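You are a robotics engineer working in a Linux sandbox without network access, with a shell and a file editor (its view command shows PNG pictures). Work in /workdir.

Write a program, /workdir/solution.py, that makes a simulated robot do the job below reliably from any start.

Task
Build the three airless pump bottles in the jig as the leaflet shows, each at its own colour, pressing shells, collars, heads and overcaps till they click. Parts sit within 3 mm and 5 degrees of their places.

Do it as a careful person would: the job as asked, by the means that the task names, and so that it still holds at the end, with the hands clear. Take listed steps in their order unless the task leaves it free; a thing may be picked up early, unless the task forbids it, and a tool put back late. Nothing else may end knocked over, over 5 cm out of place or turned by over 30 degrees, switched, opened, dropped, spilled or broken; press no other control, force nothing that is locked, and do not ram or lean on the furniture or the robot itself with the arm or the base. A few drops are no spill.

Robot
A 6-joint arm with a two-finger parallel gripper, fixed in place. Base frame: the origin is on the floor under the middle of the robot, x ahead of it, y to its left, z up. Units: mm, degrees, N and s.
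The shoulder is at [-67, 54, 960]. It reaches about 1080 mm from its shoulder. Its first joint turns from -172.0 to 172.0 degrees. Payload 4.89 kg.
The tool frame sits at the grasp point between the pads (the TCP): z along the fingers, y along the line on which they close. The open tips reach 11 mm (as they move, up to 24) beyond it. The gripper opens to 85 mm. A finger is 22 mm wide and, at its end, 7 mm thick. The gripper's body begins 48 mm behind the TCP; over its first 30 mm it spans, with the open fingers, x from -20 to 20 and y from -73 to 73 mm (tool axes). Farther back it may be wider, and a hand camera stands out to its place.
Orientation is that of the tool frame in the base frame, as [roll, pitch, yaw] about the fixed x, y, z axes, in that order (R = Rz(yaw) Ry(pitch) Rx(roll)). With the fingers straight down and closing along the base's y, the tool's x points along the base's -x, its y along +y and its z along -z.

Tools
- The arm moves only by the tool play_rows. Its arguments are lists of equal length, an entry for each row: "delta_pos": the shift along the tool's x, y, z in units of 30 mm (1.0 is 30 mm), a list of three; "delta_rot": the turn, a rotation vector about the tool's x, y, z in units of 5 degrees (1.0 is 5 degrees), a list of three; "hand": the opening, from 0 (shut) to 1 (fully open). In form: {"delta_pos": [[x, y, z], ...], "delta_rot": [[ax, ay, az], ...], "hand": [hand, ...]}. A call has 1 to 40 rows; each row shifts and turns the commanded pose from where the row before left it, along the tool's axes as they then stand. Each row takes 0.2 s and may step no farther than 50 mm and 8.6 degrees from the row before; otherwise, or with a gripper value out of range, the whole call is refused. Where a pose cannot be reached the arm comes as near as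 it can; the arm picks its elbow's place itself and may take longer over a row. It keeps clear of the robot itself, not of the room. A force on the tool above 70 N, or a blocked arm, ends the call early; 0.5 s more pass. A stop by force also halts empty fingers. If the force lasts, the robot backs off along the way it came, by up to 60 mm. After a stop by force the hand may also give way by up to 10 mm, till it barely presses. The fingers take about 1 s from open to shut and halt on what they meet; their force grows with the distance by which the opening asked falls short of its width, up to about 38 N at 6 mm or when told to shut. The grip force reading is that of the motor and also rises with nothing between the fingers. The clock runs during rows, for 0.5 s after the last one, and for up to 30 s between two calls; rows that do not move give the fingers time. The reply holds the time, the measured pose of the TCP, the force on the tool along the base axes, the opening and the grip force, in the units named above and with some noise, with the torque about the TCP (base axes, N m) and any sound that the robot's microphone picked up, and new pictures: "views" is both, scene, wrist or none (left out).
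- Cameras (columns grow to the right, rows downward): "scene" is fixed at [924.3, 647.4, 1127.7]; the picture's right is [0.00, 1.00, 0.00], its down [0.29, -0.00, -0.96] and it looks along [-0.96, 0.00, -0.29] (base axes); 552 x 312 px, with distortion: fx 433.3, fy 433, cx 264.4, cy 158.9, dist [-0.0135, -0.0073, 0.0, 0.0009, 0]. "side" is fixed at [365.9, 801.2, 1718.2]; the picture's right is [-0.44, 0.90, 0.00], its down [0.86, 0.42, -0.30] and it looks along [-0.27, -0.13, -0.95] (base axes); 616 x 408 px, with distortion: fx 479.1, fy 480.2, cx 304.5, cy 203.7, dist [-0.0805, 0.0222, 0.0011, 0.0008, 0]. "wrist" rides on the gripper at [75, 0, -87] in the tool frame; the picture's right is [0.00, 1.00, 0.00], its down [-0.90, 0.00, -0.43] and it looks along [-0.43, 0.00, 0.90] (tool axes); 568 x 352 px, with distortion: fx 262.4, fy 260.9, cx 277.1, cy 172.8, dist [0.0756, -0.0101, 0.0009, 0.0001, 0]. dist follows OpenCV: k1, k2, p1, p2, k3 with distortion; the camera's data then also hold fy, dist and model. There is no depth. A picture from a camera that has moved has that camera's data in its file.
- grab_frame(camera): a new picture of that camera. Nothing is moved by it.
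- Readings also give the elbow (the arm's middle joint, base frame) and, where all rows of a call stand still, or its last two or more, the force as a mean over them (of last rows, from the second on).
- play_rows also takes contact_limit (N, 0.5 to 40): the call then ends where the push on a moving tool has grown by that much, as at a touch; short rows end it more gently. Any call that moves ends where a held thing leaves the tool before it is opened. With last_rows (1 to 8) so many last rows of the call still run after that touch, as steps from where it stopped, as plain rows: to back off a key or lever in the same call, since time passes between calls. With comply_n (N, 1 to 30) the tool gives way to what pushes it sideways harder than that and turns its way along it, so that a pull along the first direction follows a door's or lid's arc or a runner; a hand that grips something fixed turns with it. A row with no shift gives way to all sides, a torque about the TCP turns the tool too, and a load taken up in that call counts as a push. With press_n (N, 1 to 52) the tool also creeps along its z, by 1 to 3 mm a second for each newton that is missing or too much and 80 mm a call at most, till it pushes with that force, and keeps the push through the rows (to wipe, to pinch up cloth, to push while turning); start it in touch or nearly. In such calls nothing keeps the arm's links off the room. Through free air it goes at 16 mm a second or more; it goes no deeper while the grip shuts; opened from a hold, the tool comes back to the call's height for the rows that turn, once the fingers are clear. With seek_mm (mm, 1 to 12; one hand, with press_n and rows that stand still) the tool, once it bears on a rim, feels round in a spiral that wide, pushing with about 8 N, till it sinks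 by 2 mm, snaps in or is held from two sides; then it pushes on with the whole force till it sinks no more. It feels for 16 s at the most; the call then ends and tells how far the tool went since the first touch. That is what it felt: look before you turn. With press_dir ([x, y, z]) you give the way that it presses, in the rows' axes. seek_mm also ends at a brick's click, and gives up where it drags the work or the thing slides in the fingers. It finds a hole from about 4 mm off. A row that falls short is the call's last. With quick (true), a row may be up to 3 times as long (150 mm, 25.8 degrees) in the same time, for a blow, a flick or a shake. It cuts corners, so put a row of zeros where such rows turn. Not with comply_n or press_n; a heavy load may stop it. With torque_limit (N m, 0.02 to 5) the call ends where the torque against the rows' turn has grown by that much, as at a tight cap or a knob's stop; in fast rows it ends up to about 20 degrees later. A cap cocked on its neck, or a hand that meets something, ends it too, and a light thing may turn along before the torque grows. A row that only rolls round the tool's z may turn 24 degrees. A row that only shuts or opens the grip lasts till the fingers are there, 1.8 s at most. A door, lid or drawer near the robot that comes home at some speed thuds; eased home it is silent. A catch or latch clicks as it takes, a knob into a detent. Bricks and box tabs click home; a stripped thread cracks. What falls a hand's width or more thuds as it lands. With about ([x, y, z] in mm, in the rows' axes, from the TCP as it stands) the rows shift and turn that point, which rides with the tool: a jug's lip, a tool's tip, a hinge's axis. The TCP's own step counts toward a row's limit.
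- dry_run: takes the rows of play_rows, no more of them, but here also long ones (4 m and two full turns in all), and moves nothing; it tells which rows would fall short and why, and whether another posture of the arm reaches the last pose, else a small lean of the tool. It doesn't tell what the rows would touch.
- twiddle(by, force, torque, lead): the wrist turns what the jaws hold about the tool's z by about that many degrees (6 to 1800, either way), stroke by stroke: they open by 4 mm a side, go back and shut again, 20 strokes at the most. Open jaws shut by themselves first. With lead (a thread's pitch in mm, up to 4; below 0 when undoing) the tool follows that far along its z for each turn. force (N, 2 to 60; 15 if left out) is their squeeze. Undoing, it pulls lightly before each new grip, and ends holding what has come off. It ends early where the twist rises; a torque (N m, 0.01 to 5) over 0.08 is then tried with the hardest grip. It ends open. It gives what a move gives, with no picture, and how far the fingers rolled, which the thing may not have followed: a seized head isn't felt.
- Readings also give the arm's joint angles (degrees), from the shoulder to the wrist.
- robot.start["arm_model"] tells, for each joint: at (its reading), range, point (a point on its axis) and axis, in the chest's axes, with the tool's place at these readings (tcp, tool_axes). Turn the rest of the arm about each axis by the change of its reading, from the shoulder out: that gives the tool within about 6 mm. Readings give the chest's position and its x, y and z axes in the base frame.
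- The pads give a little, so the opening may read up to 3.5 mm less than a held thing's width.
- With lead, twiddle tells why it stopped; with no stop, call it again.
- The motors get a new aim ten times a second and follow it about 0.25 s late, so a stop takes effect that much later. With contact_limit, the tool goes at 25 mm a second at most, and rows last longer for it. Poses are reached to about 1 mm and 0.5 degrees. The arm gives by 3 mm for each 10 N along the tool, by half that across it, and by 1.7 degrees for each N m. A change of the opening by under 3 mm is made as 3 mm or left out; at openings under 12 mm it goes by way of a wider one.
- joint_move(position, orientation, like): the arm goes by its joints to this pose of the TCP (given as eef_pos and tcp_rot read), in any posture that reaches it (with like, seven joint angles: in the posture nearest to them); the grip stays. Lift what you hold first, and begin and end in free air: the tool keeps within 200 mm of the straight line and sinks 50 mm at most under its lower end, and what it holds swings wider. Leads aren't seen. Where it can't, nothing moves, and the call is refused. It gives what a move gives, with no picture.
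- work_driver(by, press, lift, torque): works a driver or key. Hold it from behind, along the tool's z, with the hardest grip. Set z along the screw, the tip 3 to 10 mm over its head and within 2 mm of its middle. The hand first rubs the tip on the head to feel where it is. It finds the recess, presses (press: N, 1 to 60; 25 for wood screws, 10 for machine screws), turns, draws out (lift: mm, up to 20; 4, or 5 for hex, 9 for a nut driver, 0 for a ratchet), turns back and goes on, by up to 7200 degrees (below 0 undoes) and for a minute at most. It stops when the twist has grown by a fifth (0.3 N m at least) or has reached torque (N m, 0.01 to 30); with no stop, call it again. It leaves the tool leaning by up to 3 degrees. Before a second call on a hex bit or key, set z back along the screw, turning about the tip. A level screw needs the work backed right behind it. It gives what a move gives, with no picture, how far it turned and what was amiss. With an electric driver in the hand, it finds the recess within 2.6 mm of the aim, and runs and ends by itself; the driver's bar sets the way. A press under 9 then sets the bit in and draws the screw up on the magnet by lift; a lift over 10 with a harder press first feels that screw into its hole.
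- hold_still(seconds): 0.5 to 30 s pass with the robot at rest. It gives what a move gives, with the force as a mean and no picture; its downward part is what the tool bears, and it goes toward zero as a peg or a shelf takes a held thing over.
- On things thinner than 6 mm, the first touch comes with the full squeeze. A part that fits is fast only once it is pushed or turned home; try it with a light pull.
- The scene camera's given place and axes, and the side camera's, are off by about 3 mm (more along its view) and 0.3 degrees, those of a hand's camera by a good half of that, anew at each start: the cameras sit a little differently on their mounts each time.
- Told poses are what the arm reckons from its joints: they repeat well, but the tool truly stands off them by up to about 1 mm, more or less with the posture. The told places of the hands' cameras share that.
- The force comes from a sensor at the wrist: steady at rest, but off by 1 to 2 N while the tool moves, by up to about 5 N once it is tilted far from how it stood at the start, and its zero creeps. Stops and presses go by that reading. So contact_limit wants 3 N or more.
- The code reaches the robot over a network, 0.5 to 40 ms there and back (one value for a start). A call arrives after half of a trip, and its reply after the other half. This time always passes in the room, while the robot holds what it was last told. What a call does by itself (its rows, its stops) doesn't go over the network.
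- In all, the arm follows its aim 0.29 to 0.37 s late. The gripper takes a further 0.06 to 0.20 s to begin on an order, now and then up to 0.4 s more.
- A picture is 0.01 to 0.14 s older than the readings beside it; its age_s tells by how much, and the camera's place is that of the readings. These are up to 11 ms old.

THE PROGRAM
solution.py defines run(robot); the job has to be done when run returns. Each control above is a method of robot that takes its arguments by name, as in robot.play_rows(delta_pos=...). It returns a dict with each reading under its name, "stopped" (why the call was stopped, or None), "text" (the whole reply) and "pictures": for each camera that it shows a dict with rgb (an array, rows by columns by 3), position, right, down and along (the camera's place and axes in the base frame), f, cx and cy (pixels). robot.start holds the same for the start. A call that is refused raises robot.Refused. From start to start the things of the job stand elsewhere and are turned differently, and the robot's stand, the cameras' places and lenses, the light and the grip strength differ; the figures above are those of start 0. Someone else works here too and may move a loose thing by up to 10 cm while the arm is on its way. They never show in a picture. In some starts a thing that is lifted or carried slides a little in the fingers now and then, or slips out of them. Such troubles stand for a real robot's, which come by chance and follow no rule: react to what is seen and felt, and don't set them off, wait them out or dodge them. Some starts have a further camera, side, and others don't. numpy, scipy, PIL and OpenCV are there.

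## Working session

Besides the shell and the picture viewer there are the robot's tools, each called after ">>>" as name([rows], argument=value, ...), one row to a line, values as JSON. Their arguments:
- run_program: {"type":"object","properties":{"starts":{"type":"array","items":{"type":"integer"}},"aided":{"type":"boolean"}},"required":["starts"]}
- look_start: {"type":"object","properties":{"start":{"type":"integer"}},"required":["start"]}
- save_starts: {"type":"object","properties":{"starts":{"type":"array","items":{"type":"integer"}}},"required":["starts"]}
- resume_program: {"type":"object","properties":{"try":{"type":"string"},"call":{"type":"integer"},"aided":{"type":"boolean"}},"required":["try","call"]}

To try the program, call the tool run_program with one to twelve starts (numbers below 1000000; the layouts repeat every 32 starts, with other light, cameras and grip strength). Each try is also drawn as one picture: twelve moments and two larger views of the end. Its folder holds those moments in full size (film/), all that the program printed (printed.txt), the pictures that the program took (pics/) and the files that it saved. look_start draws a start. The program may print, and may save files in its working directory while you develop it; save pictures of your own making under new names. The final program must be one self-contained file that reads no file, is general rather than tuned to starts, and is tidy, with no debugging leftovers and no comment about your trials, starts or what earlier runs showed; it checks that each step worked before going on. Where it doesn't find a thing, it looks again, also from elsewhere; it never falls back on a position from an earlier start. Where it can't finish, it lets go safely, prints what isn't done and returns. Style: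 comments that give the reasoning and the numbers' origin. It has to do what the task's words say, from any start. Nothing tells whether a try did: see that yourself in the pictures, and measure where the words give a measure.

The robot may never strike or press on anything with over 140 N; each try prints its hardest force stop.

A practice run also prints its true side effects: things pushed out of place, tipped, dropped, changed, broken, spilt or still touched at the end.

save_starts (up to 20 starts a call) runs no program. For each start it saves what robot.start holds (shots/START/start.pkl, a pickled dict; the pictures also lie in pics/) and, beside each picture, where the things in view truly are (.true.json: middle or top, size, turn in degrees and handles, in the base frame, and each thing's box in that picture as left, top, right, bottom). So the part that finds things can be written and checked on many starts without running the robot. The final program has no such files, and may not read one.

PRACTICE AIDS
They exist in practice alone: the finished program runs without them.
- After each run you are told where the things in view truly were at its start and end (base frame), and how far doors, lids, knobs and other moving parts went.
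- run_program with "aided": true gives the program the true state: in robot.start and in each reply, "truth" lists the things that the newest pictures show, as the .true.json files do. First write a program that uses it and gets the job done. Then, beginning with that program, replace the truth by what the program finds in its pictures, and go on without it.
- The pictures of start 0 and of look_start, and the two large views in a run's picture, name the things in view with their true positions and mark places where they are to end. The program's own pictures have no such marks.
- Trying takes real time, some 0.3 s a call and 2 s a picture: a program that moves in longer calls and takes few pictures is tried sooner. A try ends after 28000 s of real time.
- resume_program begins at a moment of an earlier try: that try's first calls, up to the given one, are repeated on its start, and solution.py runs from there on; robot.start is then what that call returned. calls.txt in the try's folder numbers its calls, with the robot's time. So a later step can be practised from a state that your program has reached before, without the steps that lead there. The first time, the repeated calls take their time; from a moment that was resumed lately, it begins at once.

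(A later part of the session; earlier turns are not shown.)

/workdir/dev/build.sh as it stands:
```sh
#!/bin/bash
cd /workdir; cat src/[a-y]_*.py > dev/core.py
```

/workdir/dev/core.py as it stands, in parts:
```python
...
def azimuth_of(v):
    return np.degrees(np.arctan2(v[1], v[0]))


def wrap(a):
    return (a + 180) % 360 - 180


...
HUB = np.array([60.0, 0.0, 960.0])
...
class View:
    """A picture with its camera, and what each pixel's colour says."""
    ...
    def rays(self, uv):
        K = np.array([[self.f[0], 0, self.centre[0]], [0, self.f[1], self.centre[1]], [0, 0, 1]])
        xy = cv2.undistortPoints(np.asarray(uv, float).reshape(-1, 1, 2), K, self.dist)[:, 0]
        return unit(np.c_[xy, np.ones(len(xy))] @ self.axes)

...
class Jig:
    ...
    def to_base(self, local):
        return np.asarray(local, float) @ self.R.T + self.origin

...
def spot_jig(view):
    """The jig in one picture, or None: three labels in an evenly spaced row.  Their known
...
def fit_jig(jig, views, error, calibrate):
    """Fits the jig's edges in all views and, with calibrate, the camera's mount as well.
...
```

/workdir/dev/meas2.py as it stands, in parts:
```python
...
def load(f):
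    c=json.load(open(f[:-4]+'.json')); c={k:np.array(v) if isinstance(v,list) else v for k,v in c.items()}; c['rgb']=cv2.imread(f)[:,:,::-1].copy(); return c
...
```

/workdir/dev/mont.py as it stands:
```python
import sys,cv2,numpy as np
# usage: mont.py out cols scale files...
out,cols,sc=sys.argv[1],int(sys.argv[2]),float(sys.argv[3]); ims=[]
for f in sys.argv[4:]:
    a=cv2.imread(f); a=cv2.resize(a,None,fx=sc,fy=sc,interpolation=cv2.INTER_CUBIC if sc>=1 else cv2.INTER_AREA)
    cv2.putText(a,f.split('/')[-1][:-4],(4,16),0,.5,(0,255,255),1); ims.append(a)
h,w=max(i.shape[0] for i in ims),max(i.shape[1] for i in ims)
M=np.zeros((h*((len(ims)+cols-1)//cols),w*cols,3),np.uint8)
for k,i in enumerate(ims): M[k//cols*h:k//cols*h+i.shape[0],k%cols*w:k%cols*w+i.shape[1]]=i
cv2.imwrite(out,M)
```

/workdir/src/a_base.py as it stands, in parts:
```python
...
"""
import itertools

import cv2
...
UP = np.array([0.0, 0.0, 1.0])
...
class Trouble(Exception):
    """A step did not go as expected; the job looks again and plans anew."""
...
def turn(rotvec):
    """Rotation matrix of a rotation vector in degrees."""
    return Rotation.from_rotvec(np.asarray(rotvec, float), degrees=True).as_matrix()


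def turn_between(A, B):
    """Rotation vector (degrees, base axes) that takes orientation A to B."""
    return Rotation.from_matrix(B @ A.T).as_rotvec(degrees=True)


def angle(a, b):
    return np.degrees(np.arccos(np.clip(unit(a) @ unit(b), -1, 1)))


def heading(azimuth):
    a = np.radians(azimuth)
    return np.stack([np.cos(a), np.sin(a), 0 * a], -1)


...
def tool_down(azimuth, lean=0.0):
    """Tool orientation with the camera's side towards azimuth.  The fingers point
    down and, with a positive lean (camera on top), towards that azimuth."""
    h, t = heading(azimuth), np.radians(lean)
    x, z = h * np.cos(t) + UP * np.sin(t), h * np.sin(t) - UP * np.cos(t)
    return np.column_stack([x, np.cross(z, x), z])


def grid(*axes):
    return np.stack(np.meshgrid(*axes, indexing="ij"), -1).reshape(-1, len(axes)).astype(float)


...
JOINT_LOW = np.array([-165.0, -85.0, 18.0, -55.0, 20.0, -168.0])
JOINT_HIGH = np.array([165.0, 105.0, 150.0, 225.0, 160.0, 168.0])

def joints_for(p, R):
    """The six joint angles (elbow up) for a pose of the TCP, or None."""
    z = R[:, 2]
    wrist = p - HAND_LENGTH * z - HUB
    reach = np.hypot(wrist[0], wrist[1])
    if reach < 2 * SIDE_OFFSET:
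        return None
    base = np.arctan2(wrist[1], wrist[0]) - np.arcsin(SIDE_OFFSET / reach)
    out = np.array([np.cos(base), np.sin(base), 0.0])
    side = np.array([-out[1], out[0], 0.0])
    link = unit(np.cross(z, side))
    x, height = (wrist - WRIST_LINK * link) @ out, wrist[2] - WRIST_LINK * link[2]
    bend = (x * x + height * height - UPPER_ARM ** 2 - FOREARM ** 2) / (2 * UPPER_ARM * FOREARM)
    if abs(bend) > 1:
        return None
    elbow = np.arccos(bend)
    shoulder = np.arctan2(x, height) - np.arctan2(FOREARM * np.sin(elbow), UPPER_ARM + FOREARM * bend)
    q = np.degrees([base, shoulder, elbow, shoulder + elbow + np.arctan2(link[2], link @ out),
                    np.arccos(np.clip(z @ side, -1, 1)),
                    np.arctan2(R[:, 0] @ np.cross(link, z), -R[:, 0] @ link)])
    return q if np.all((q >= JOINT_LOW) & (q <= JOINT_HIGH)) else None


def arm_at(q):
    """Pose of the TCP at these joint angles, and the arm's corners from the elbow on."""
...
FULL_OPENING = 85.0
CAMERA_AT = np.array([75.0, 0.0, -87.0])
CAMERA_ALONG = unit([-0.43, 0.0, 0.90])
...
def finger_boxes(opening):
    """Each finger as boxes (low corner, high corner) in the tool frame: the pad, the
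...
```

```bash
cd /workdir; python3 - <<'E'
import pickle,numpy as np
for s in range(0,32,3):
    d=pickle.load(open(f'shots/{s}/start.pkl','rb')); print(s,d['eef_pos'],d['tcp_rot'],d['joint angles'],list(d['pictures']),d['pictures']['wrist']['f'],d['pictures']['wrist']['rgb'].shape, d['pictures']['scene']['position'])
print(d.keys()); print(d['text'])
E
python3 dev/mont.py v/a.png 3 1 shots/{1,2,3,4,5,6,7,11,25,27,28,29}/pics/000_side.png 2>/dev/null || ls shots/*/pics/000_side.png | wc -l
```

```text
0 [161.3, 575.6, 1085.9] [-180.0, -0.1, 180.0] [66.7, 10.9, 0.0, 86.3, 97.1, 89.9, 66.7] ['scene', 'wrist', 'side'] 262.4 (352, 568, 3) [ 924.3  647.4 1127.7]
3 [-245.3, 503.6, 1067.4] [-180.0, 0.0, -179.9] [108.1, 11.9, 0.0, 87.9, 99.8, 90.0, 108.0] ['scene', 'wrist', 'side'] 262.4 (352, 568, 3) [ 164.7 -233.5 1298.9]
6 [196.3, 425.3, 1065.5] [180.0, 0.0, -180.0] [54.8, -8.0, 0.0, 108.8, 100.8, 90.0, 54.7] ['scene', 'wrist', 'side'] 262.4 (352, 568, 3) [1077.3   28.9 1161.7]
9 [558.2, -50.5, 1051.8] [180.0, 0.0, -180.0] [-21.3, 0.2, 0.0, 103.3, 103.5, 90.0, -21.3] ['scene', 'wrist', 'side'] 262.4 (352, 568, 3) [-355.5  205.7 1208. ]
12 [-128.9, 497.5, 1035.8] [-179.9, -0.1, -179.9] [96.2, 5.1, 0.0, 100.5, 105.5, 89.9, 96.1] ['scene', 'wrist', 'side'] 262.4 (352, 568, 3) [ 956.5  649.8 1199.4]
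15 [143.3, -595.5, 1070.2] [180.0, 0.0, -179.9] [-94.9, 13.5, 0.0, 85.5, 99.0, 90.0, -95.0] ['scene', 'wrist', 'side'] 262.4 (352, 568, 3) [ -276.7 -1106.1  1117.2]
18 [33.2, 456.4, 995.3] [-180.0, 0.0, -180.0] [76.3, -3.6, 0.0, 115.6, 112.0, 90.0, 76.3] ['scene', 'wrist', 'side'] 262.4 (352, 568, 3) [ 978.8  582.7 1122.1]
21 [-249.2, 405.3, 992.9] [-179.9, 0.0, 179.9] [112.1, 4.0, 0.0, 108.3, 112.2, 90.0, 112.2] ['scene', 'wrist', 'side'] 262.4 (352, 568, 3) [ 898.7  672.8 1168.3]
24 [-121.5, 537.9, 1016.5] [179.9, 0.0, 180.0] [95.0, 10.6, 0.0, 97.2, 107.9, 90.0, 95.0] ['scene', 'wrist', 'side'] 262.4 (352, 568, 3) [-319.5  -50.1 1291.4]
27 [-136.6, 453.2, 1095.7] [179.9, -0.1, -180.0] [97.7, -1.9, 0.0, 98.8, 97.0, 90.0, 97.7] ['scene', 'wrist', 'side'] 262.4 (352, 568, 3) [-272.8  -75.3 1215.3]
30 [37.2, 617.6, 1032.9] [-180.0, 0.0, 180.0] [79.6, 16.7, 0.0, 86.8, 103.5, 90.0, 79.6] ['scene', 'wrist', 'side'] 262.4 (352, 568, 3) [-449.8 -321.  1395.5]
dict_keys(['stopped', 'text', 'time', 'eef_pos', 'tcp_rot', 'ft_force', 'ft_torque', 'width', 'grasp_force', 'joint angles', 'elbow', 'chest position', 'chest axes', 'pictures', 'arm_model'])
time: 0.0
eef_pos: [37.2, 617.6, 1032.9]
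tcp_rot: [-180.0, 0.0, 180.0]
ft_force: [0.0, 0.0, 0.0]
ft_torque: [0.0, 0.0, 0.0]
width: 85.2
grasp_force: 0.0
joint angles: [79.6, 16.7, 0.0, 86.8, 103.5, 90.0, 79.6]
elbow: [75.1, 122.0, 1366.9]
chest position: [0.1, 0.1, 960.0]
chest axes: [[1.0, 0.0, 0.0], [0.0, 1.0, 0.0], [0.0, 0.0, 1.0]]
```

```bash
cd /workdir; bash dev/build.sh; cd dev; cat > /tmp/t.py <<'E'
import pickle,json,numpy as np,sys
sys.path.insert(0,'/workdir/dev')
from core import *
for s in range(32):
    d=pickle.load(open(f'/workdir/shots/{s}/start.pkl','rb'))
    T=json.load(open(f'/workdir/shots/{s}/pics/000_scene.true.json'))['things']
    c=np.mean([t['centre'] for t in T],0)
    print(s,int(wrap(azimuth_of(c-HUB)-azimuth_of(np.array(d['eef_pos'])-HUB))),int(azimuth_of(c-HUB)),int(np.hypot(*(c-HUB)[:2])),d['eef_pos'][2],end=' | ')
E
python3 /tmp/t.py
```

```text
0 10 90 716 1085.9 | 1 20 -35 639 1000.3 | 2 -21 88 659 1091.5 | 3 -33 87 680 1067.4 | 4 23 83 723 1070.1 | 5 13 -18 706 1056.4 | 6 -17 54 762 1065.5 | 7 -27 91 639 1022.8 | 8 37 4 706 1051.9 | 9 49 43 604 1051.8 | 10 48 83 738 1002.9 | 11 47 -30 710 1016.5 | 12 -23 86 699 1035.8 | 13 1 40 633 1042.4 | 14 19 56 693 1060.3 | 15 22 -59 688 1070.2 | 16 16 27 712 1020.6 | 17 -24 76 734 1079.4 | 18 -8 84 720 995.3 | 19 -23 58 752 1034.8 | 20 -13 82 774 1078.2 | 21 -37 89 670 992.9 | 22 17 89 650 1012.0 | 23 17 87 708 1090.2 | 24 -21 86 687 1016.5 | 25 46 53 767 989.7 | 26 -4 49 672 1014.4 | 27 -23 89 730 1095.7 | 28 34 82 773 1022.7 | 29 3 54 768 1053.9 | 30 -6 85 687 1032.9 | 31 -11 54 750 1031.8 | 
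```

View /workdir/v/a.png

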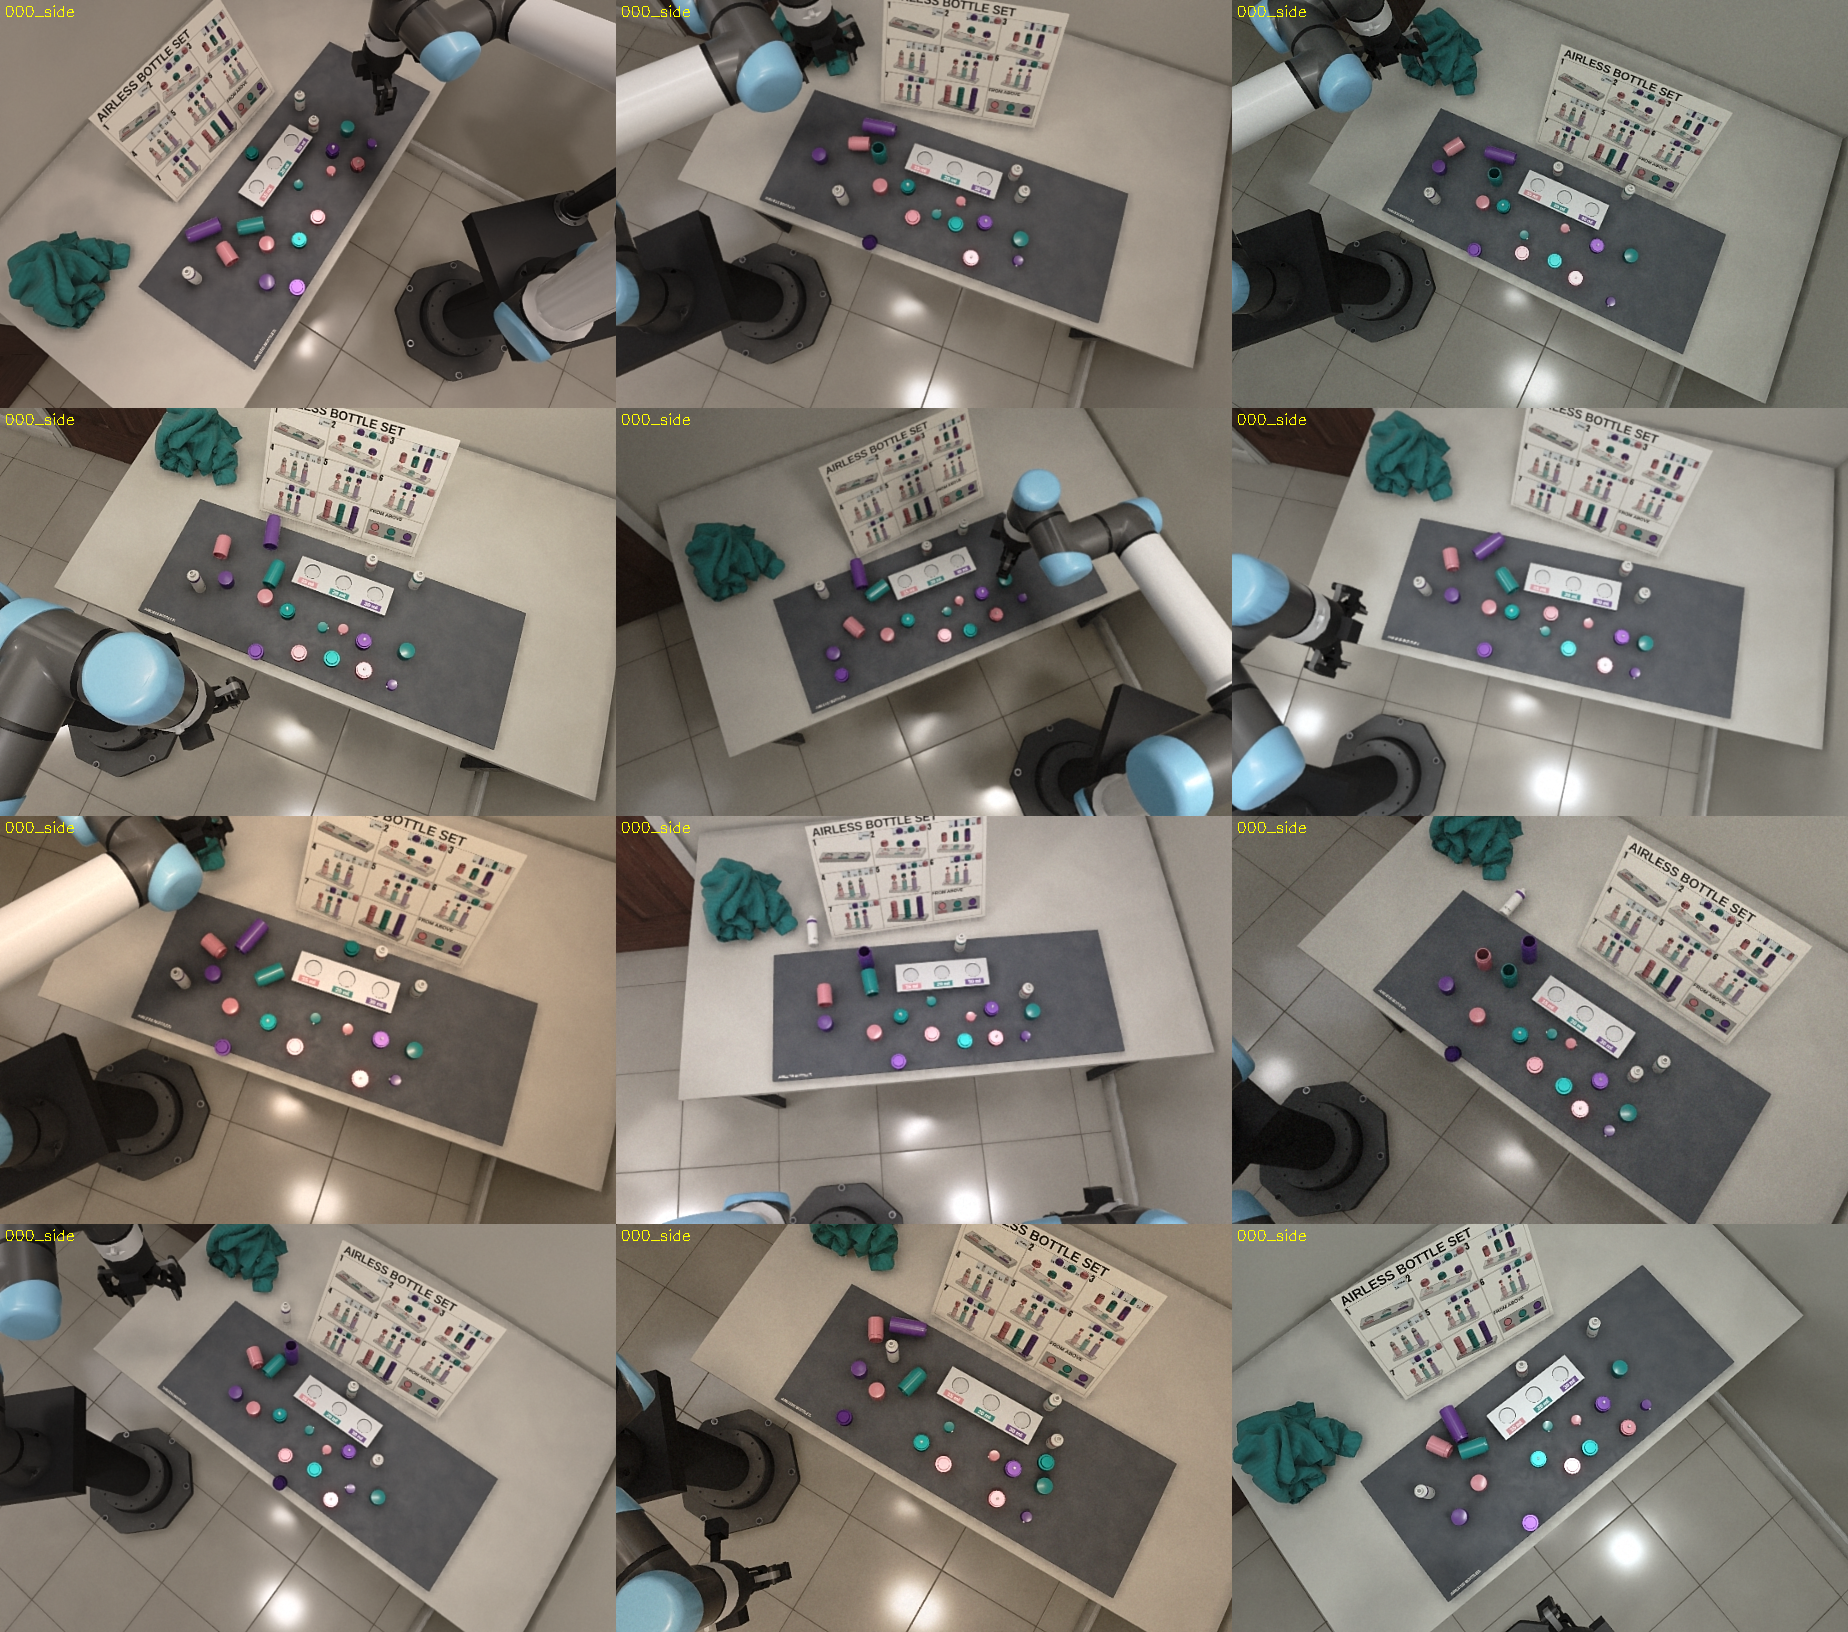

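```bash
cd /workdir; cat > src/d_arm.py <<'E'

# --------------------------------------------------------------------------
# Room for the arm
# --------------------------------------------------------------------------

class Solid:
    """A box, or a cylinder along its z.  margin: the least distance to keep from it,
    which is as large as its place is unsure."""

    def __init__(self, origin, R, low, high, margin, is_round=False):
        low, high = np.array(low, float), np.array(high, float)
        self.middle, self.half, self.R = origin + R @ (low + high) / 2, (high - low) / 2, R
        self.margin, self.is_round = margin, is_round
        self.top = self.corners()[:, 2].max()

    def corners(self):
        return grid(*zip(-self.half, self.half)) @ self.R.T + self.middle

    def distance(self, points):
        local = np.abs((points - self.middle) @ self.R)
        out = local - self.half
        if self.is_round:
            out = np.c_[np.hypot(local[:, 0], local[:, 1]) - self.half[0], out[:, 2]]
        return np.linalg.norm(np.maximum(out, 0), axis=1) + np.minimum(out.max(1), 0)


@functools.lru_cache(maxsize=None)
def hand_balls(opening):
    """The hand as balls (x, y, z, radius) in the tool frame; the fingers as points."""
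    balls = []
    for (low, high), spacing in zip(finger_boxes(opening), (5, 8, 10, 12) * 2):
        points = grid(*[np.linspace(a, b, int(np.ceil((b - a) / spacing)) + 1) for a, b in zip(low, high)])
        points = points[(np.isclose(points, low) | np.isclose(points, high)).any(1)]
        balls.append(np.c_[points, np.zeros(len(points))])
    body = [(0, 0, -88, 40), (0, 0, -115, 42), (0, 0, -145, 44), (0, 0, -175, 46), (0, 0, -205, 46)]
    camera = [(*CAMERA_AT, 24), (58, 0, -105, 18), (42, 0, -120, 20), (-46, 0, -101, 28)]
    return np.vstack(balls + [body, camera])


def clearance(poses, balls, solids, spare=0.0):
    """The least distance of hand and arm from the solids in these poses, less spare, in
    units of each solid's margin: 1 will do, and more than 3 is no better than 3."""
    points, radii = [], []
    for p, R in poses:
        q = joints_for(p, R)
        if q is None:
            return -np.inf
        # The joints' housings lie within 68 mm of the arm's corners, the links within 55.
        corners = arm_at(q)[2]
        links = np.linspace(corners[:-1], corners[1:], 8)[1:-1].reshape(-1, 3)
        points += [balls[:, :3] @ R.T + p, corners, links]
        radii += [balls[:, 3], np.full(len(corners), 68.0), np.full(len(links), 55.0)]
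    points, radii = np.vstack(points), np.concatenate(radii) + spare
    least = 3.0
    for solid in solids:
        reach = radii + 3 * solid.margin
        near = points[:, 2] - reach < solid.top
        near[near] = np.linalg.norm(points[near] - solid.middle, axis=1) < reach[near] + np.linalg.norm(solid.half)
        if near.any():
            least = min(least, (solid.distance(points[near]) - radii[near]).min() / solid.margin)
    return least


def straight(start, end, step):
    """Poses along a straight line, at most step mm and 8 degrees (a row's limit) apart."""
    (p0, R0), (p1, R1) = start, end
    spin = turn_between(R0, R1)
    count = int(np.ceil(max(np.linalg.norm(p1 - p0) / step, np.linalg.norm(spin) / 8, 1e-6)))
    return [(p0 + (p1 - p0) * k / count, turn(spin * k / count) @ R0) for k in range(1, count + 1)]


def by_joints(q0, q1, step):
    """Poses along an even motion of the joints, which never winds the wrist up."""
    poses = [arm_at(q)[:2] for q in np.linspace(q0, q1, 9)]
    count = int(np.ceil(8 * max(max(np.linalg.norm(b[0] - a[0]) / step, np.linalg.norm(turn_between(a[1], b[1])) / 7.5)
                                for a, b in zip(poses, poses[1:]))))
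    return [arm_at(q)[:2] for q in np.linspace(q0, q1, count + 1)[1:]]


def raised(pose, balls, level):
    """Joints that hold the hand's lowest point at that level, drawn in if it is out of reach."""
    p, R = pose
    p = p + UP * max(0.0, level - p[2] - (balls[:, :3] @ R[2] - balls[:, 3]).min())
    for pull in range(0, 300, 10):
        q = joints_for(p - pull * heading(azimuth_of(p - HUB)), R)
        if q is not None:
            return q
    return None


def route(start, end, balls, solids, level):
    """Rows of a clear way up, across at that level or higher, and down; or None."""
    first, last = joints_for(*start, slack=6.0), joints_for(*end)
    if first is None or last is None:
        return None
    for height in level + np.arange(0, 330, 30):
        stops = [first, raised(start, balls, height), raised(end, balls, height), last]
        if any(q is None for q in stops):
            return None
        legs = list(zip(stops, stops[1:]))
        up, across, down = (by_joints(a, b, 15) for a, b in legs)
        # The way up may begin closer to something than its margin, but must not get worse.
        if (clearance(across or [arm_at(stops[1])[:2]], balls, solids, spare=10) >= 1
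                and clearance(down + [end], balls, solids) >= 1
                and (not up or clearance(up, balls, solids, slack=6.0) >= min(1, clearance([start], balls, solids, slack=6.0)))):
            # The arm lags and cuts corners, so it rests for a row at each.
            rows = [by_joints(a, b, 42) for a, b in legs]
            return [pose for leg in rows if leg for pose in leg + leg[-1:]] + [end]
    return None


# --------------------------------------------------------------------------
# The arm
# --------------------------------------------------------------------------

class Arm:
    """Moves the tool to poses in the base frame; rows are steps from the pose last asked."""

    def __init__(self, robot):
        self.robot, self.clicks = robot, 0
        self.read(robot.start)
        self.aim, self.opening = self.pose, FULL_OPENING

    def read(self, reply):
        self.reply = reply
        self.p = np.array(reply["eef_pos"], float)
        self.R = Rotation.from_euler("xyz", reply["tcp_rot"], degrees=True).as_matrix()
        self.pose, self.width = (self.p, self.R), reply["width"]
        self.force = np.array(reply["ft_force"], float)
        self.clicks += "snap" in reply["text"]

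    def play(self, poses, **options):
        for first in range(0, len(poses), 40):
            shifts, turns = [], []
            for p, R in poses[first:first + 40]:
                before = self.aim[1]
                shifts.append(((p - self.aim[0]) @ before / 30).tolist())
                turns.append((turn_between(before, R) @ before / 5).tolist())
                self.aim = (p, R)
            hand = [float(self.opening / FULL_OPENING)] * len(shifts)
            self.read(self.robot.play_rows(delta_pos=shifts, delta_rot=turns, hand=hand, **options))
            if self.reply["stopped"]:
                self.aim = self.pose
                raise Trouble("stopped: %s" % self.reply["stopped"])

    def line(self, p, R=None, step=30.0, rest=0, **options):
        end = (np.asarray(p, float), self.aim[1] if R is None else R)
        self.play(straight(self.aim, end, step) + [end] * rest, **options)

    def follow(self, rows):
        """A way through free air.  The arm keeps to about 1 mm, so a larger difference at
        its end is an error in the reckoning of the pose last asked."""
        self.play(rows)
        if np.linalg.norm(self.p - self.aim[0]) > 2.5 or np.linalg.norm(turn_between(self.R, self.aim[1])) > 1:
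            self.aim = self.pose
            self.line(*rows[-1], rest=1)

    def settle(self, p, within=0.4):
        """The joints stick by up to 0.8 mm; asks for a little more till the TCP is there."""
        for _ in range(4):
            if np.linalg.norm(p - self.p) < within:
                break
            self.line(self.aim[0] + 0.8 * (p - self.p))

    def set_opening(self, opening):
        """The fingers need 0.6 s at the most to begin, and 1 s for their whole way."""
        rows = 2 + int(abs(opening - self.width) / FULL_OPENING * 5)
        self.opening = opening
        self.play([self.aim] * rows)

    def picture(self):
        """The picture may be 0.14 s old and the arm 0.37 s late: it rests first."""
        self.play([self.aim], views="wrist")
        return View(self.reply["pictures"]["wrist"], (self.p, self.R, self.width))


def viewpoints(target, wish, distance, near):
    """Poses that show the target to the wrist camera from about the wished side, the best
    first; of equal ones, those near the given joint angles.  The target lies 8 degrees
    above the picture's middle, clear of the fingers."""
    found = []
    for azimuth, incline in grid(np.arange(0, 360, 15), np.arange(-20, 61, 10)):
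        back = heading(azimuth) * np.sin(np.radians(incline)) + UP * np.cos(np.radians(incline))
        R = tool_down(azimuth, angle(CAMERA_ALONG, UP) - 8 - incline)
        p = target + distance * back - R @ CAMERA_AT
        q = joints_for(p, R)
        if q is not None:
            found.append((angle(back, wish) + 0.08 * np.abs(q - near).max(), (p, R)))
    return [pose for _, pose in sorted(found, key=lambda entry: entry[0])]
E
python3 - <<'E'
import re
s=open('/workdir/src/a_base.py').read()
s=s.replace("import itertools\n","import functools\nimport itertools\n")
s=s.replace('''def joints_for(p, R):
    """The six joint angles (elbow up) for a pose of the TCP, or None."""''','''def joints_for(p, R, slack=0.0):
    """The six joint angles (elbow up) for a pose of the TCP, or None.  slack widens the ranges."""''')
s=s.replace("return q if np.all((q >= JOINT_LOW) & (q <= JOINT_HIGH)) else None","return q if np.all((q >= JOINT_LOW - slack) & (q <= JOINT_HIGH + slack)) else None")
open('/workdir/src/a_base.py','w').write(s)
s=open('/workdir/src/d_arm.py').read()
s=s.replace("def clearance(poses, balls, solids, spare=0.0):","def clearance(poses, balls, solids, spare=0.0, slack=0.0):").replace("""        q = joints_for(p, R)
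        if q is None:
            return -np.inf""","""        q = joints_for(p, R, slack)
        if q is None:
            return -np.inf""")
open('/workdir/src/d_arm.py','w').write(s)
E
cat > solution.py <<'E'
import sys,pickle,time
sys.path.insert(0,'/workdir/dev')
from core import *
np.set_printoptions(precision=1,suppress=True,linewidth=200)
def run(robot):
    arm=Arm(robot); log=[('start',robot.start)]
    balls=hand_balls(85)
    def go(pose,solids,level):
        rows=route(arm.aim,pose,balls,solids,level)
        if rows is None: return False
        arm.follow(rows); return True
    def shot(tag):
        v=arm.picture(); log.append((tag,arm.reply)); print(tag,arm.reply['time'],arm.p,arm.p-arm.aim[0],arm.reply['joint angles']); return v
    scene=View(robot.start['pictures']['scene'])
    uv=np.argwhere(np.maximum(scene.colour['purple'],scene.colour['pink'])>.8)[:,::-1]; r=scene.rays(uv); r=r[r[:,2]<-.1]
    uv=np.argwhere(scene.colour['purple']>.8)[:,::-1]; r=scene.rays(uv); r=r[r[:,2]<-.1]
    P=np.median(scene.position+r*((HUB[2]-180-scene.position[2])/r[:,2:]),0)
    az=azimuth_of(P-HUB); jig=None
    for da,rad in ((0,690),(-15,690),(15,690),(-15,560),(15,560)):
        pose=(HUB+heading(az+da)*rad+UP*100,tool_down(az+da+180,-10))
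        go(pose,[],1040); v=shot('find'); jig=spot_jig(v)
        if jig: break
    views=[v]
    jig,err,share=fit_jig(jig,views,np.zeros(6),False); print('jig',jig.origin,jig.yaw,share)
    solids=[Solid(jig.origin,jig.R,(-900,-400,-100),(900,600,80),5),Solid(jig.origin,jig.R,(-900,130,-100),(900,600,250),5)]
    def look(tag,local,side,incline,dist):
        wish=jig.R@(heading(side)*np.sin(np.radians(incline))+UP*np.cos(np.radians(incline)))
        for pose in viewpoints(jig.to_base(local),wish,dist,joints_for(*arm.aim,slack=6)):
            if clearance([pose],balls,solids)>=1 and go(pose,solids,jig.origin[2]+100): return shot(tag)
    for side,inc,d in ((0,35,260),(-90,40,280),(180,35,260),(-90,0,230)):
        views.append(look('jig',(0,-10,0),side,inc,d))
        jig,err,share=fit_jig(jig,views,np.zeros(6),False)
    jig,err,share=fit_jig(jig,views,np.zeros(6),True); print('jig',jig.origin,jig.yaw,err.round(2).tolist(),share)
    for x,y,inc,d in ((-230,20,0,330),(-230,-90,35,330),(-30,-90,35,330),(170,-90,35,330),(170,-30,0,330),(-30,-130,0,300)):
        views.append(look('mat',(x,y,-20),-90,inc,d))
    jig,err,share=fit_jig(jig,views,err,True); print('jig',jig.origin,jig.yaw,err.round(2).tolist(),share)
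    pickle.dump(log,open('log.pkl','wb'))
E
bash dev/build.sh; python3 -c "
import sys; sys.path.insert(0,'dev')
from core import *
print(len(hand_balls(85)))"
```

```text
Traceback (most recent call last):
  File "<string>", line 4, in <module>
    print(len(hand_balls(85)))
              ~~~~~~~~~~^^^^
  File "/workdir/dev/core.py", line 423, in hand_balls
    points = grid(*[np.linspace(a, b, int(np.ceil((b - a) / spacing)) + 1) for a, b in zip(low, high)])
                    ~~~~~~~~~~~^^^^^^^^^^^^^^^^^^^^^^^^^^^^^^^^^^^^^^^^^^^
ValueError: Number of samples, -1, must be non-negative.
```

>>> run_program(starts=[0,25], aided=true)

```text
start 0: the program crashed; ended at 0 s after 0 calls; force stops 0; side effects: none; picture: runs/011_start0/film.png
truly, at the start (base frame, mm): pink bottle foot middle [141.0, 661.0, 759.0], turned 45.0 degrees; short refill middle [13.0, 905.0, 776.0], turned -28.0 degrees; teal bottle foot middle [194.0, 715.0, 759.0], turned 45.0 degrees; medium refill middle [-14.0, 856.0, 782.0], turned -10.0 degrees; purple bottle foot middle [131.0, 582.0, 759.0], turned 14.0 degrees; long refill middle [-191.0, 567.0, 792.0], turned -139.0 degrees; pink outer shell middle [-150.0, 604.0, 766.0], turned 99.0 degrees; pink pump collar middle [249.0, 745.0, 767.0], turned -136.0 degrees; pink pump head middle [141.0, 783.0, 756.0], turned 161.0 degrees; pink overcap middle [-52.0, 531.0, 763.0], turned -98.0 degrees; teal outer shell middle [-39.0, 673.0, 766.0], turned 132.0 degrees; teal pump collar middle [60.0, 689.0, 767.0], turned -9.0 degrees; teal pump head middle [112.0, 720.0, 756.0], turned 71.0 degrees; teal overcap middle [255.0, 906.0, 763.0], turned 172.0 degrees; purple outer shell middle [-110.0, 709.0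, 766.0], turned 49.0 degrees; purple pump collar middle [194.0, 822.0, 767.0], turned 45.0 degrees
truly, at the end (base frame, mm): pink bottle foot middle [141.0, 661.0, 759.0], turned 45.0 degrees; short refill middle [13.0, 905.0, 776.0], turned -28.0 degrees; teal bottle foot middle [194.0, 715.0, 759.0], turned 45.0 degrees; medium refill middle [-14.0, 856.0, 782.0], turned -10.0 degrees; purple bottle foot middle [131.0, 582.0, 759.0], turned 14.0 degrees; long refill middle [-191.0, 567.0, 792.0], turned -139.0 degrees; pink outer shell middle [-150.0, 604.0, 766.0], turned 99.0 degrees; pink pump collar middle [249.0, 745.0, 767.0], turned -136.0 degrees; pink pump head middle [141.0, 783.0, 756.0], turned 161.0 degrees; pink overcap middle [-52.0, 531.0, 763.0], turned -98.0 degrees; teal outer shell middle [-39.0, 673.0, 766.0], turned 132.0 degrees; teal pump collar middle [60.0, 689.0, 767.0], turned -9.0 degrees; teal pump head middle [112.0, 720.0, 756.0], turned 71.0 degrees; teal overcap middle [255.0, 906.0, 763.0], turned 172.0 degrees; purple outer shell middle [-110.0, 709.0, 766.0], turned 49.0 degrees; purple pump collar middle [194.0, 822.0, 767.0], turned 45.0 degrees
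Traceback (most recent call last):
  File "solution.py", line 7, in run
    balls=hand_balls(85)
  File "/workdir/dev/core.py", line 423, in hand_balls
    points = grid(*[np.linspace(a, b, int(np.ceil((b - a) / spacing)) + 1) for a, b in zip(low, high)])
                    ~~~~~~~~~~~^^^^^^^^^^^^^^^^^^^^^^^^^^^^^^^^^^^^^^^^^^^
ValueError: Number of samples, -1, must be non-negative.

start 25: the program crashed; ended at 0 s after 0 calls; force stops 0; side effects: none; picture: runs/011_start25/film.png
truly, at the start (base frame, mm): pink bottle foot middle [534.0, 539.0, 759.0], turned 37.0 degrees; short refill middle [723.0, 650.0, 776.0], turned 159.0 degrees; teal bottle foot middle [612.0, 539.0, 759.0], turned 114.0 degrees; medium refill middle [757.0, 700.0, 782.0], turned -53.0 degrees; purple bottle foot middle [370.0, 451.0, 756.0], turned 112.0 degrees; long refill middle [243.0, 844.0, 753.0], turned 0.0 degrees; pink outer shell middle [289.0, 670.0, 774.0], turned 0.0 degrees; pink pump collar middle [669.0, 518.0, 767.0], turned 0.0 degrees; pink pump head middle [569.0, 627.0, 756.0], turned 108.0 degrees; pink overcap middle [364.0, 552.0, 763.0], turned 63.0 degrees; teal outer shell middle [365.0, 670.0, 780.0], turned 0.0 degrees; teal pump collar middle [467.0, 574.0, 767.0], turned 130.0 degrees; teal pump head middle [522.0, 620.0, 756.0], turned -73.0 degrees; teal overcap middle [756.0, 570.0, 763.0], turned 114.0 degrees; purple outer shell middle [365.0, 746.0, 790.0], turned 0.0 degrees; purple pump collar middle [669.0, 594.0, 767.0], turned 0.0 degrees
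truly, at the end (base frame, mm): pink bottle foot middle [534.0, 539.0, 759.0], turned 37.0 degrees; short refill middle [723.0, 650.0, 776.0], turned 159.0 degrees; teal bottle foot middle [612.0, 539.0, 759.0], turned 114.0 degrees; medium refill middle [757.0, 700.0, 782.0], turned -53.0 degrees; purple bottle foot middle [370.0, 451.0, 756.0], turned 112.0 degrees; long refill middle [243.0, 844.0, 753.0], turned 0.0 degrees; pink outer shell middle [289.0, 670.0, 774.0], turned 0.0 degrees; pink pump collar middle [669.0, 518.0, 767.0], turned 0.0 degrees; pink pump head middle [569.0, 627.0, 756.0], turned 108.0 degrees; pink overcap middle [364.0, 552.0, 763.0], turned 63.0 degrees; teal outer shell middle [365.0, 670.0, 780.0], turned 0.0 degrees; teal pump collar middle [467.0, 574.0, 767.0], turned 130.0 degrees; teal pump head middle [522.0, 620.0, 756.0], turned -73.0 degrees; teal overcap middle [756.0, 570.0, 763.0], turned 114.0 degrees; purple outer shell middle [365.0, 746.0, 790.0], turned 0.0 degrees; purple pump collar middle [669.0, 594.0, 767.0], turned 0.0 degrees
Traceback (most recent call last):
  File "solution.py", line 7, in run
    balls=hand_balls(85)
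  File "/workdir/dev/core.py", line 423, in hand_balls
    points = grid(*[np.linspace(a, b, int(np.ceil((b - a) / spacing)) + 1) for a, b in zip(low, high)])
                    ~~~~~~~~~~~^^^^^^^^^^^^^^^^^^^^^^^^^^^^^^^^^^^^^^^^^^^
ValueError: Number of samples, -1, must be non-negative.
```

```bash
cd /workdir; sed -i 's/int(np.ceil((b - a) \/ spacing)) + 1/int(np.ceil(abs(b - a) \/ spacing)) + 1/' src/d_arm.py; bash dev/build.sh; python3 - <<'E'
import sys,time; sys.path.insert(0,'dev')
from core import *
b=hand_balls(85); print(len(b))
jig=Jig((37.6,817.7,768),45)
solids=[Solid(jig.origin,jig.R,(-900,-400,-100),(900,600,80),5),Solid(jig.origin,jig.R,(-900,130,-100),(900,600,250),5)]
t=time.time(); start=(np.array([161.3,575.6,1085.9]),tool_down(180))
for loc,side,inc,d in (((0,-10,0),0,35,260),((0,-10,0),-90,40,280),((0,-10,0),180,35,260),((0,-10,0),-90,0,230),((170,-30,-20),-90,0,330)):
    wish=jig.R@(heading(side)*np.sin(np.radians(inc))+UP*np.cos(np.radians(inc)))
    for k,pose in enumerate(viewpoints(jig.to_base(loc),wish,d,joints_for(*start))):
        if clearance([pose],b,solids)>=1:
            r=route(start,pose,b,solids,868)
            if r: print(k,len(r),pose[0].round(),joints_for(*pose).round(),time.time()-t); start=pose; break
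E
```

```text
781
0 33 [ 72. 837. 924.] [  78.   62.   25.   77.   83. -148.] 0.050034523010253906
0 15 [ 99. 756. 931.] [ 70.  34.  83. 127.  70. -63.] 0.09154820442199707
0 15 [ 18. 784. 924.] [ 86.  40.  71. 120.  98.  40.] 0.13292837142944336
0 8 [ 88. 822. 892.] [74. 56. 43. 90. 75. 58.] 0.1715397834777832
0 11 [211. 885. 972.] [ 67.  57.  33.  97.  74. 113.] 0.20736312866210938
```

>>> run_program(starts=[25,11], aided=true)

```text
start 25: the program ran to its end; ended at 46 s after 22 calls; force stops 0; side effects: none; picture: runs/012_start25/film.png
truly, at the start (base frame, mm): pink bottle foot middle [534.0, 539.0, 759.0], turned 37.0 degrees; short refill middle [723.0, 650.0, 776.0], turned 159.0 degrees; teal bottle foot middle [612.0, 539.0, 759.0], turned 114.0 degrees; medium refill middle [757.0, 700.0, 782.0], turned -53.0 degrees; purple bottle foot middle [370.0, 451.0, 756.0], turned 112.0 degrees; long refill middle [243.0, 844.0, 753.0], turned 0.0 degrees; pink outer shell middle [289.0, 670.0, 774.0], turned 0.0 degrees; pink pump collar middle [669.0, 518.0, 767.0], turned 0.0 degrees; pink pump head middle [569.0, 627.0, 756.0], turned 108.0 degrees; pink overcap middle [364.0, 552.0, 763.0], turned 63.0 degrees; teal outer shell middle [365.0, 670.0, 780.0], turned 0.0 degrees; teal pump collar middle [467.0, 574.0, 767.0], turned 130.0 degrees; teal pump head middle [522.0, 620.0, 756.0], turned -73.0 degrees; teal overcap middle [756.0, 570.0, 763.0], turned 114.0 degrees; purple outer shell middle [365.0, 746.0, 790.0], turned 0.0 degrees; purple pump collar middle [669.0, 594.0, 767.0], turned 0.0 degrees
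truly, at the end (base frame, mm): pink bottle foot middle [534.0, 539.0, 759.0], turned 37.0 degrees; short refill middle [723.0, 650.0, 776.0], turned 159.0 degrees; teal bottle foot middle [612.0, 539.0, 759.0], turned 114.0 degrees; medium refill middle [757.0, 700.0, 782.0], turned -53.0 degrees; purple bottle foot middle [370.0, 451.0, 756.0], turned 112.0 degrees; long refill middle [243.0, 844.0, 753.0], turned 0.0 degrees; pink outer shell middle [289.0, 670.0, 774.0], turned 0.0 degrees; pink pump collar middle [669.0, 518.0, 767.0], turned 0.0 degrees; pink pump head middle [569.0, 627.0, 756.0], turned 108.0 degrees; pink overcap middle [364.0, 552.0, 763.0], turned 63.0 degrees; teal outer shell middle [365.0, 670.0, 780.0], turned 0.0 degrees; teal pump collar middle [467.0, 574.0, 767.0], turned 130.0 degrees; teal pump head middle [522.0, 620.0, 756.0], turned -73.0 degrees; teal overcap middle [756.0, 570.0, 763.0], turned 114.0 degrees; purple outer shell middle [365.0, 746.0, 790.0], turned 0.0 degrees; purple pump collar middle [669.0, 594.0, 767.0], turned 0.0 degrees
find 6.2 [ 358.8  621.5 1060.5] [-0.3 -0.3  0.5] [52.3, 20.7, 0.0, 80.5, 111.1, 87.7, -11.8]
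jig [554.6 701.2 765.2] -0.19596105575095724 1.0
jig 11.1 [590.9 681.3 921.8] [-0.3 -0.   0.2] [40.2, 65.1, 0.0, 20.2, 78.1, 79.5, -125.3]
jig 15.4 [554.2 613.2 927.9] [-0.5 -0.6 -0.1] [35.8, 36.9, 0.0, 79.1, 129.8, 72.0, -52.1]
jig 20.2 [517.4 690.6 922.9] [ 0.  -0.5  0.1] [50.0, 47.2, 0.0, 58.0, 113.5, 99.5, 49.1]
jig 23.5 [594.5 668.6 891.1] [-0.2 -0.2  0.5] [37.7, 60.6, 0.0, 34.5, 88.1, 73.7, 66.6]
jig [555.7 701.4 768.7] -0.01603510497361817 [0.61, 1.0, -2.01, -0.13, -0.17, -0.21] 1.0
mat 27.0 [370.7 721.1 972.8] [-0.3 -0.4 -0.3] [52.5, 48.1, 0.0, 44.9, 82.0, 76.1, 51.4]
mat 31.7 [325.5 538.2 966. ] [-0.2 -0.3  0.3] [47.4, 12.9, 0.0, 105.8, 127.9, 81.7, -41.9]
mat 34.9 [525.6 501.9 950.3] [-0.1  0.   0.6] [28.8, 23.3, 0.0, 96.7, 131.1, 70.3, -59.5]
mat 38.2 [725.2 501.8 950.3] [-0.5 -0.   0.6] [21.7, 43.8, 0.0, 62.1, 114.5, 69.1, -67.0]
mat 43.0 [680.2 671.1 973.4] [-0.2 -0.3  0.3] [41.9, 59.5, 0.0, 29.8, 102.5, 101.6, -139.5]
mat 46.3 [486.2 593.8 943.5] [-0.3 -0.3  0.4] [49.4, 35.7, 0.0, 74.7, 113.7, 107.2, -101.1]
jig [555.6 701.5 768.2] -0.03461610750721608 [0.75, 0.82, -1.46, -0.12, -0.2, -0.2] 0.9981104003499688

start 11: the program ran to its end; ended at 45 s after 22 calls; force stops 0; side effects: none; picture: runs/012_start11/film.png
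truly, at the start (base frame, mm): pink bottle foot middle [592.0, -364.0, 759.0], turned 175.0 degrees; short refill middle [681.0, -612.0, 776.0], turned -137.0 degrees; teal bottle foot middle [568.0, -443.0, 759.0], turned -90.0 degrees; medium refill middle [825.0, -460.0, 782.0], turned 69.0 degrees; purple bottle foot middle [531.0, -277.0, 759.0], turned 81.0 degrees; long refill middle [908.0, -71.0, 754.0], turned 93.0 degrees; pink outer shell middle [716.0, -103.0, 766.0], turned 92.0 degrees; pink pump collar middle [568.0, -519.0, 767.0], turned -90.0 degrees; pink pump head middle [629.0, -465.0, 756.0], turned 8.0 degrees; pink overcap middle [606.0, -224.0, 763.0], turned -170.0 degrees; teal outer shell middle [739.0, -220.0, 766.0], turned 97.0 degrees; teal pump collar middle [644.0, -291.0, 767.0], turned -90.0 degrees; teal pump head middle [678.0, -371.0, 756.0], turned 125.0 degrees; teal overcap middle [626.0, -619.0, 763.0], turned -17.0 degrees; purple outer shell middle [796.0, -215.0, 790.0], turned -90.0 degrees; purple pump collar middle [644.0, -519.0, 767.0], turned -90.0 degrees
truly, at the end (base frame, mm): pink bottle foot middle [592.0, -364.0, 759.0], turned 175.0 degrees; short refill middle [681.0, -612.0, 776.0], turned -137.0 degrees; teal bottle foot middle [568.0, -443.0, 759.0], turned -90.0 degrees; medium refill middle [825.0, -460.0, 782.0], turned 69.0 degrees; purple bottle foot middle [531.0, -277.0, 759.0], turned 81.0 degrees; long refill middle [908.0, -71.0, 754.0], turned 93.0 degrees; pink outer shell middle [716.0, -103.0, 766.0], turned 92.0 degrees; pink pump collar middle [568.0, -519.0, 767.0], turned -90.0 degrees; pink pump head middle [629.0, -465.0, 756.0], turned 8.0 degrees; pink overcap middle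 [606.0, -224.0, 763.0], turned -170.0 degrees; teal outer shell middle [739.0, -220.0, 766.0], turned 97.0 degrees; teal pump collar middle [644.0, -291.0, 767.0], turned -90.0 degrees; teal pump head middle [678.0, -371.0, 756.0], turned 125.0 degrees; teal overcap middle [626.0, -619.0, 763.0], turned -17.0 degrees; purple outer shell middle [796.0, -215.0, 790.0], turned -90.0 degrees; purple pump collar middle [644.0, -519.0, 767.0], turned -90.0 degrees
find 5.8 [ 708.6 -235.1 1059.2] [-0.1  0.1 -0.8] [-31.9, 20.8, 0.0, 80.4, 110.9, 88.0, -11.6]
jig [ 752.3 -407.   768.7] -89.88424827598351 0.9998903193025508
jig 10.8 [ 741.7 -444.8  924.3] [-0.6  0.3 -0.8] [-45.2, 54.1, 0.0, 40.7, 85.8, 81.3, -136.1]
jig 15.5 [ 664.5 -405.8  930.6] [-0.7  0.1 -0.7] [-50.3, 29.2, 0.0, 91.8, 135.7, 72.9, -48.1]
jig 20.1 [ 742.4 -367.4  924.2] [-0.3  0.3 -0.6] [-35.1, 39.9, 0.0, 70.8, 118.2, 100.2, 54.2]
jig 23.2 [ 730.5 -449.2  892.4] [-0.2 -0.1 -0.8] [-47.8, 53.0, 0.0, 48.1, 91.3, 75.5, 55.8]
jig [ 752.3 -405.2  767.6] -90.16423617494303 [1.34, -1.74, 0.11, -0.2, -0.0, 0.27] 0.9999385288783482
mat 26.6 [ 771.6 -220.3  971.5] [-1.4  0.2 -0.6] [-32.4, 39.9, 0.0, 59.9, 90.4, 75.4, 56.4]
mat 31.2 [ 588.6 -174.2  963.8] [-1.4  0.7 -0.8] [-35.4, 7.1, 0.0, 113.5, 131.1, 82.8, -34.8]
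mat 34.2 [ 588.6 -374.7  964.1] [-0.8  0.2 -0.5] [-51.0, 19.3, 0.0, 97.3, 124.7, 80.3, -50.3]
mat 37.4 [ 551.3 -574.5  948. ] [-0.9  0.4 -0.7] [-66.3, 32.9, 0.0, 81.5, 123.8, 69.6, -64.6]
mat 41.4 [ 744.1 -535.4  971.4] [-0.4  0.4 -0.7] [-42.2, 57.9, 0.0, 30.6, 92.1, 107.2, -102.6]
mat 44.5 [ 660.9 -351.6  940.9] [-0.7  0.5 -1.2] [-35.9, 36.1, 0.0, 71.5, 100.2, 105.9, -65.0]
jig [ 752.3 -405.2  767.4] -89.92713493510337 [1.14, -1.05, 0.23, -0.04, 0.08, 0.07] 0.9986222473501462
```

```bash
cd /workdir; python3 dev/mont.py v/a.png 3 1 runs/012_start25/pics/0*_wrist.png
```

```text
(no output)
```

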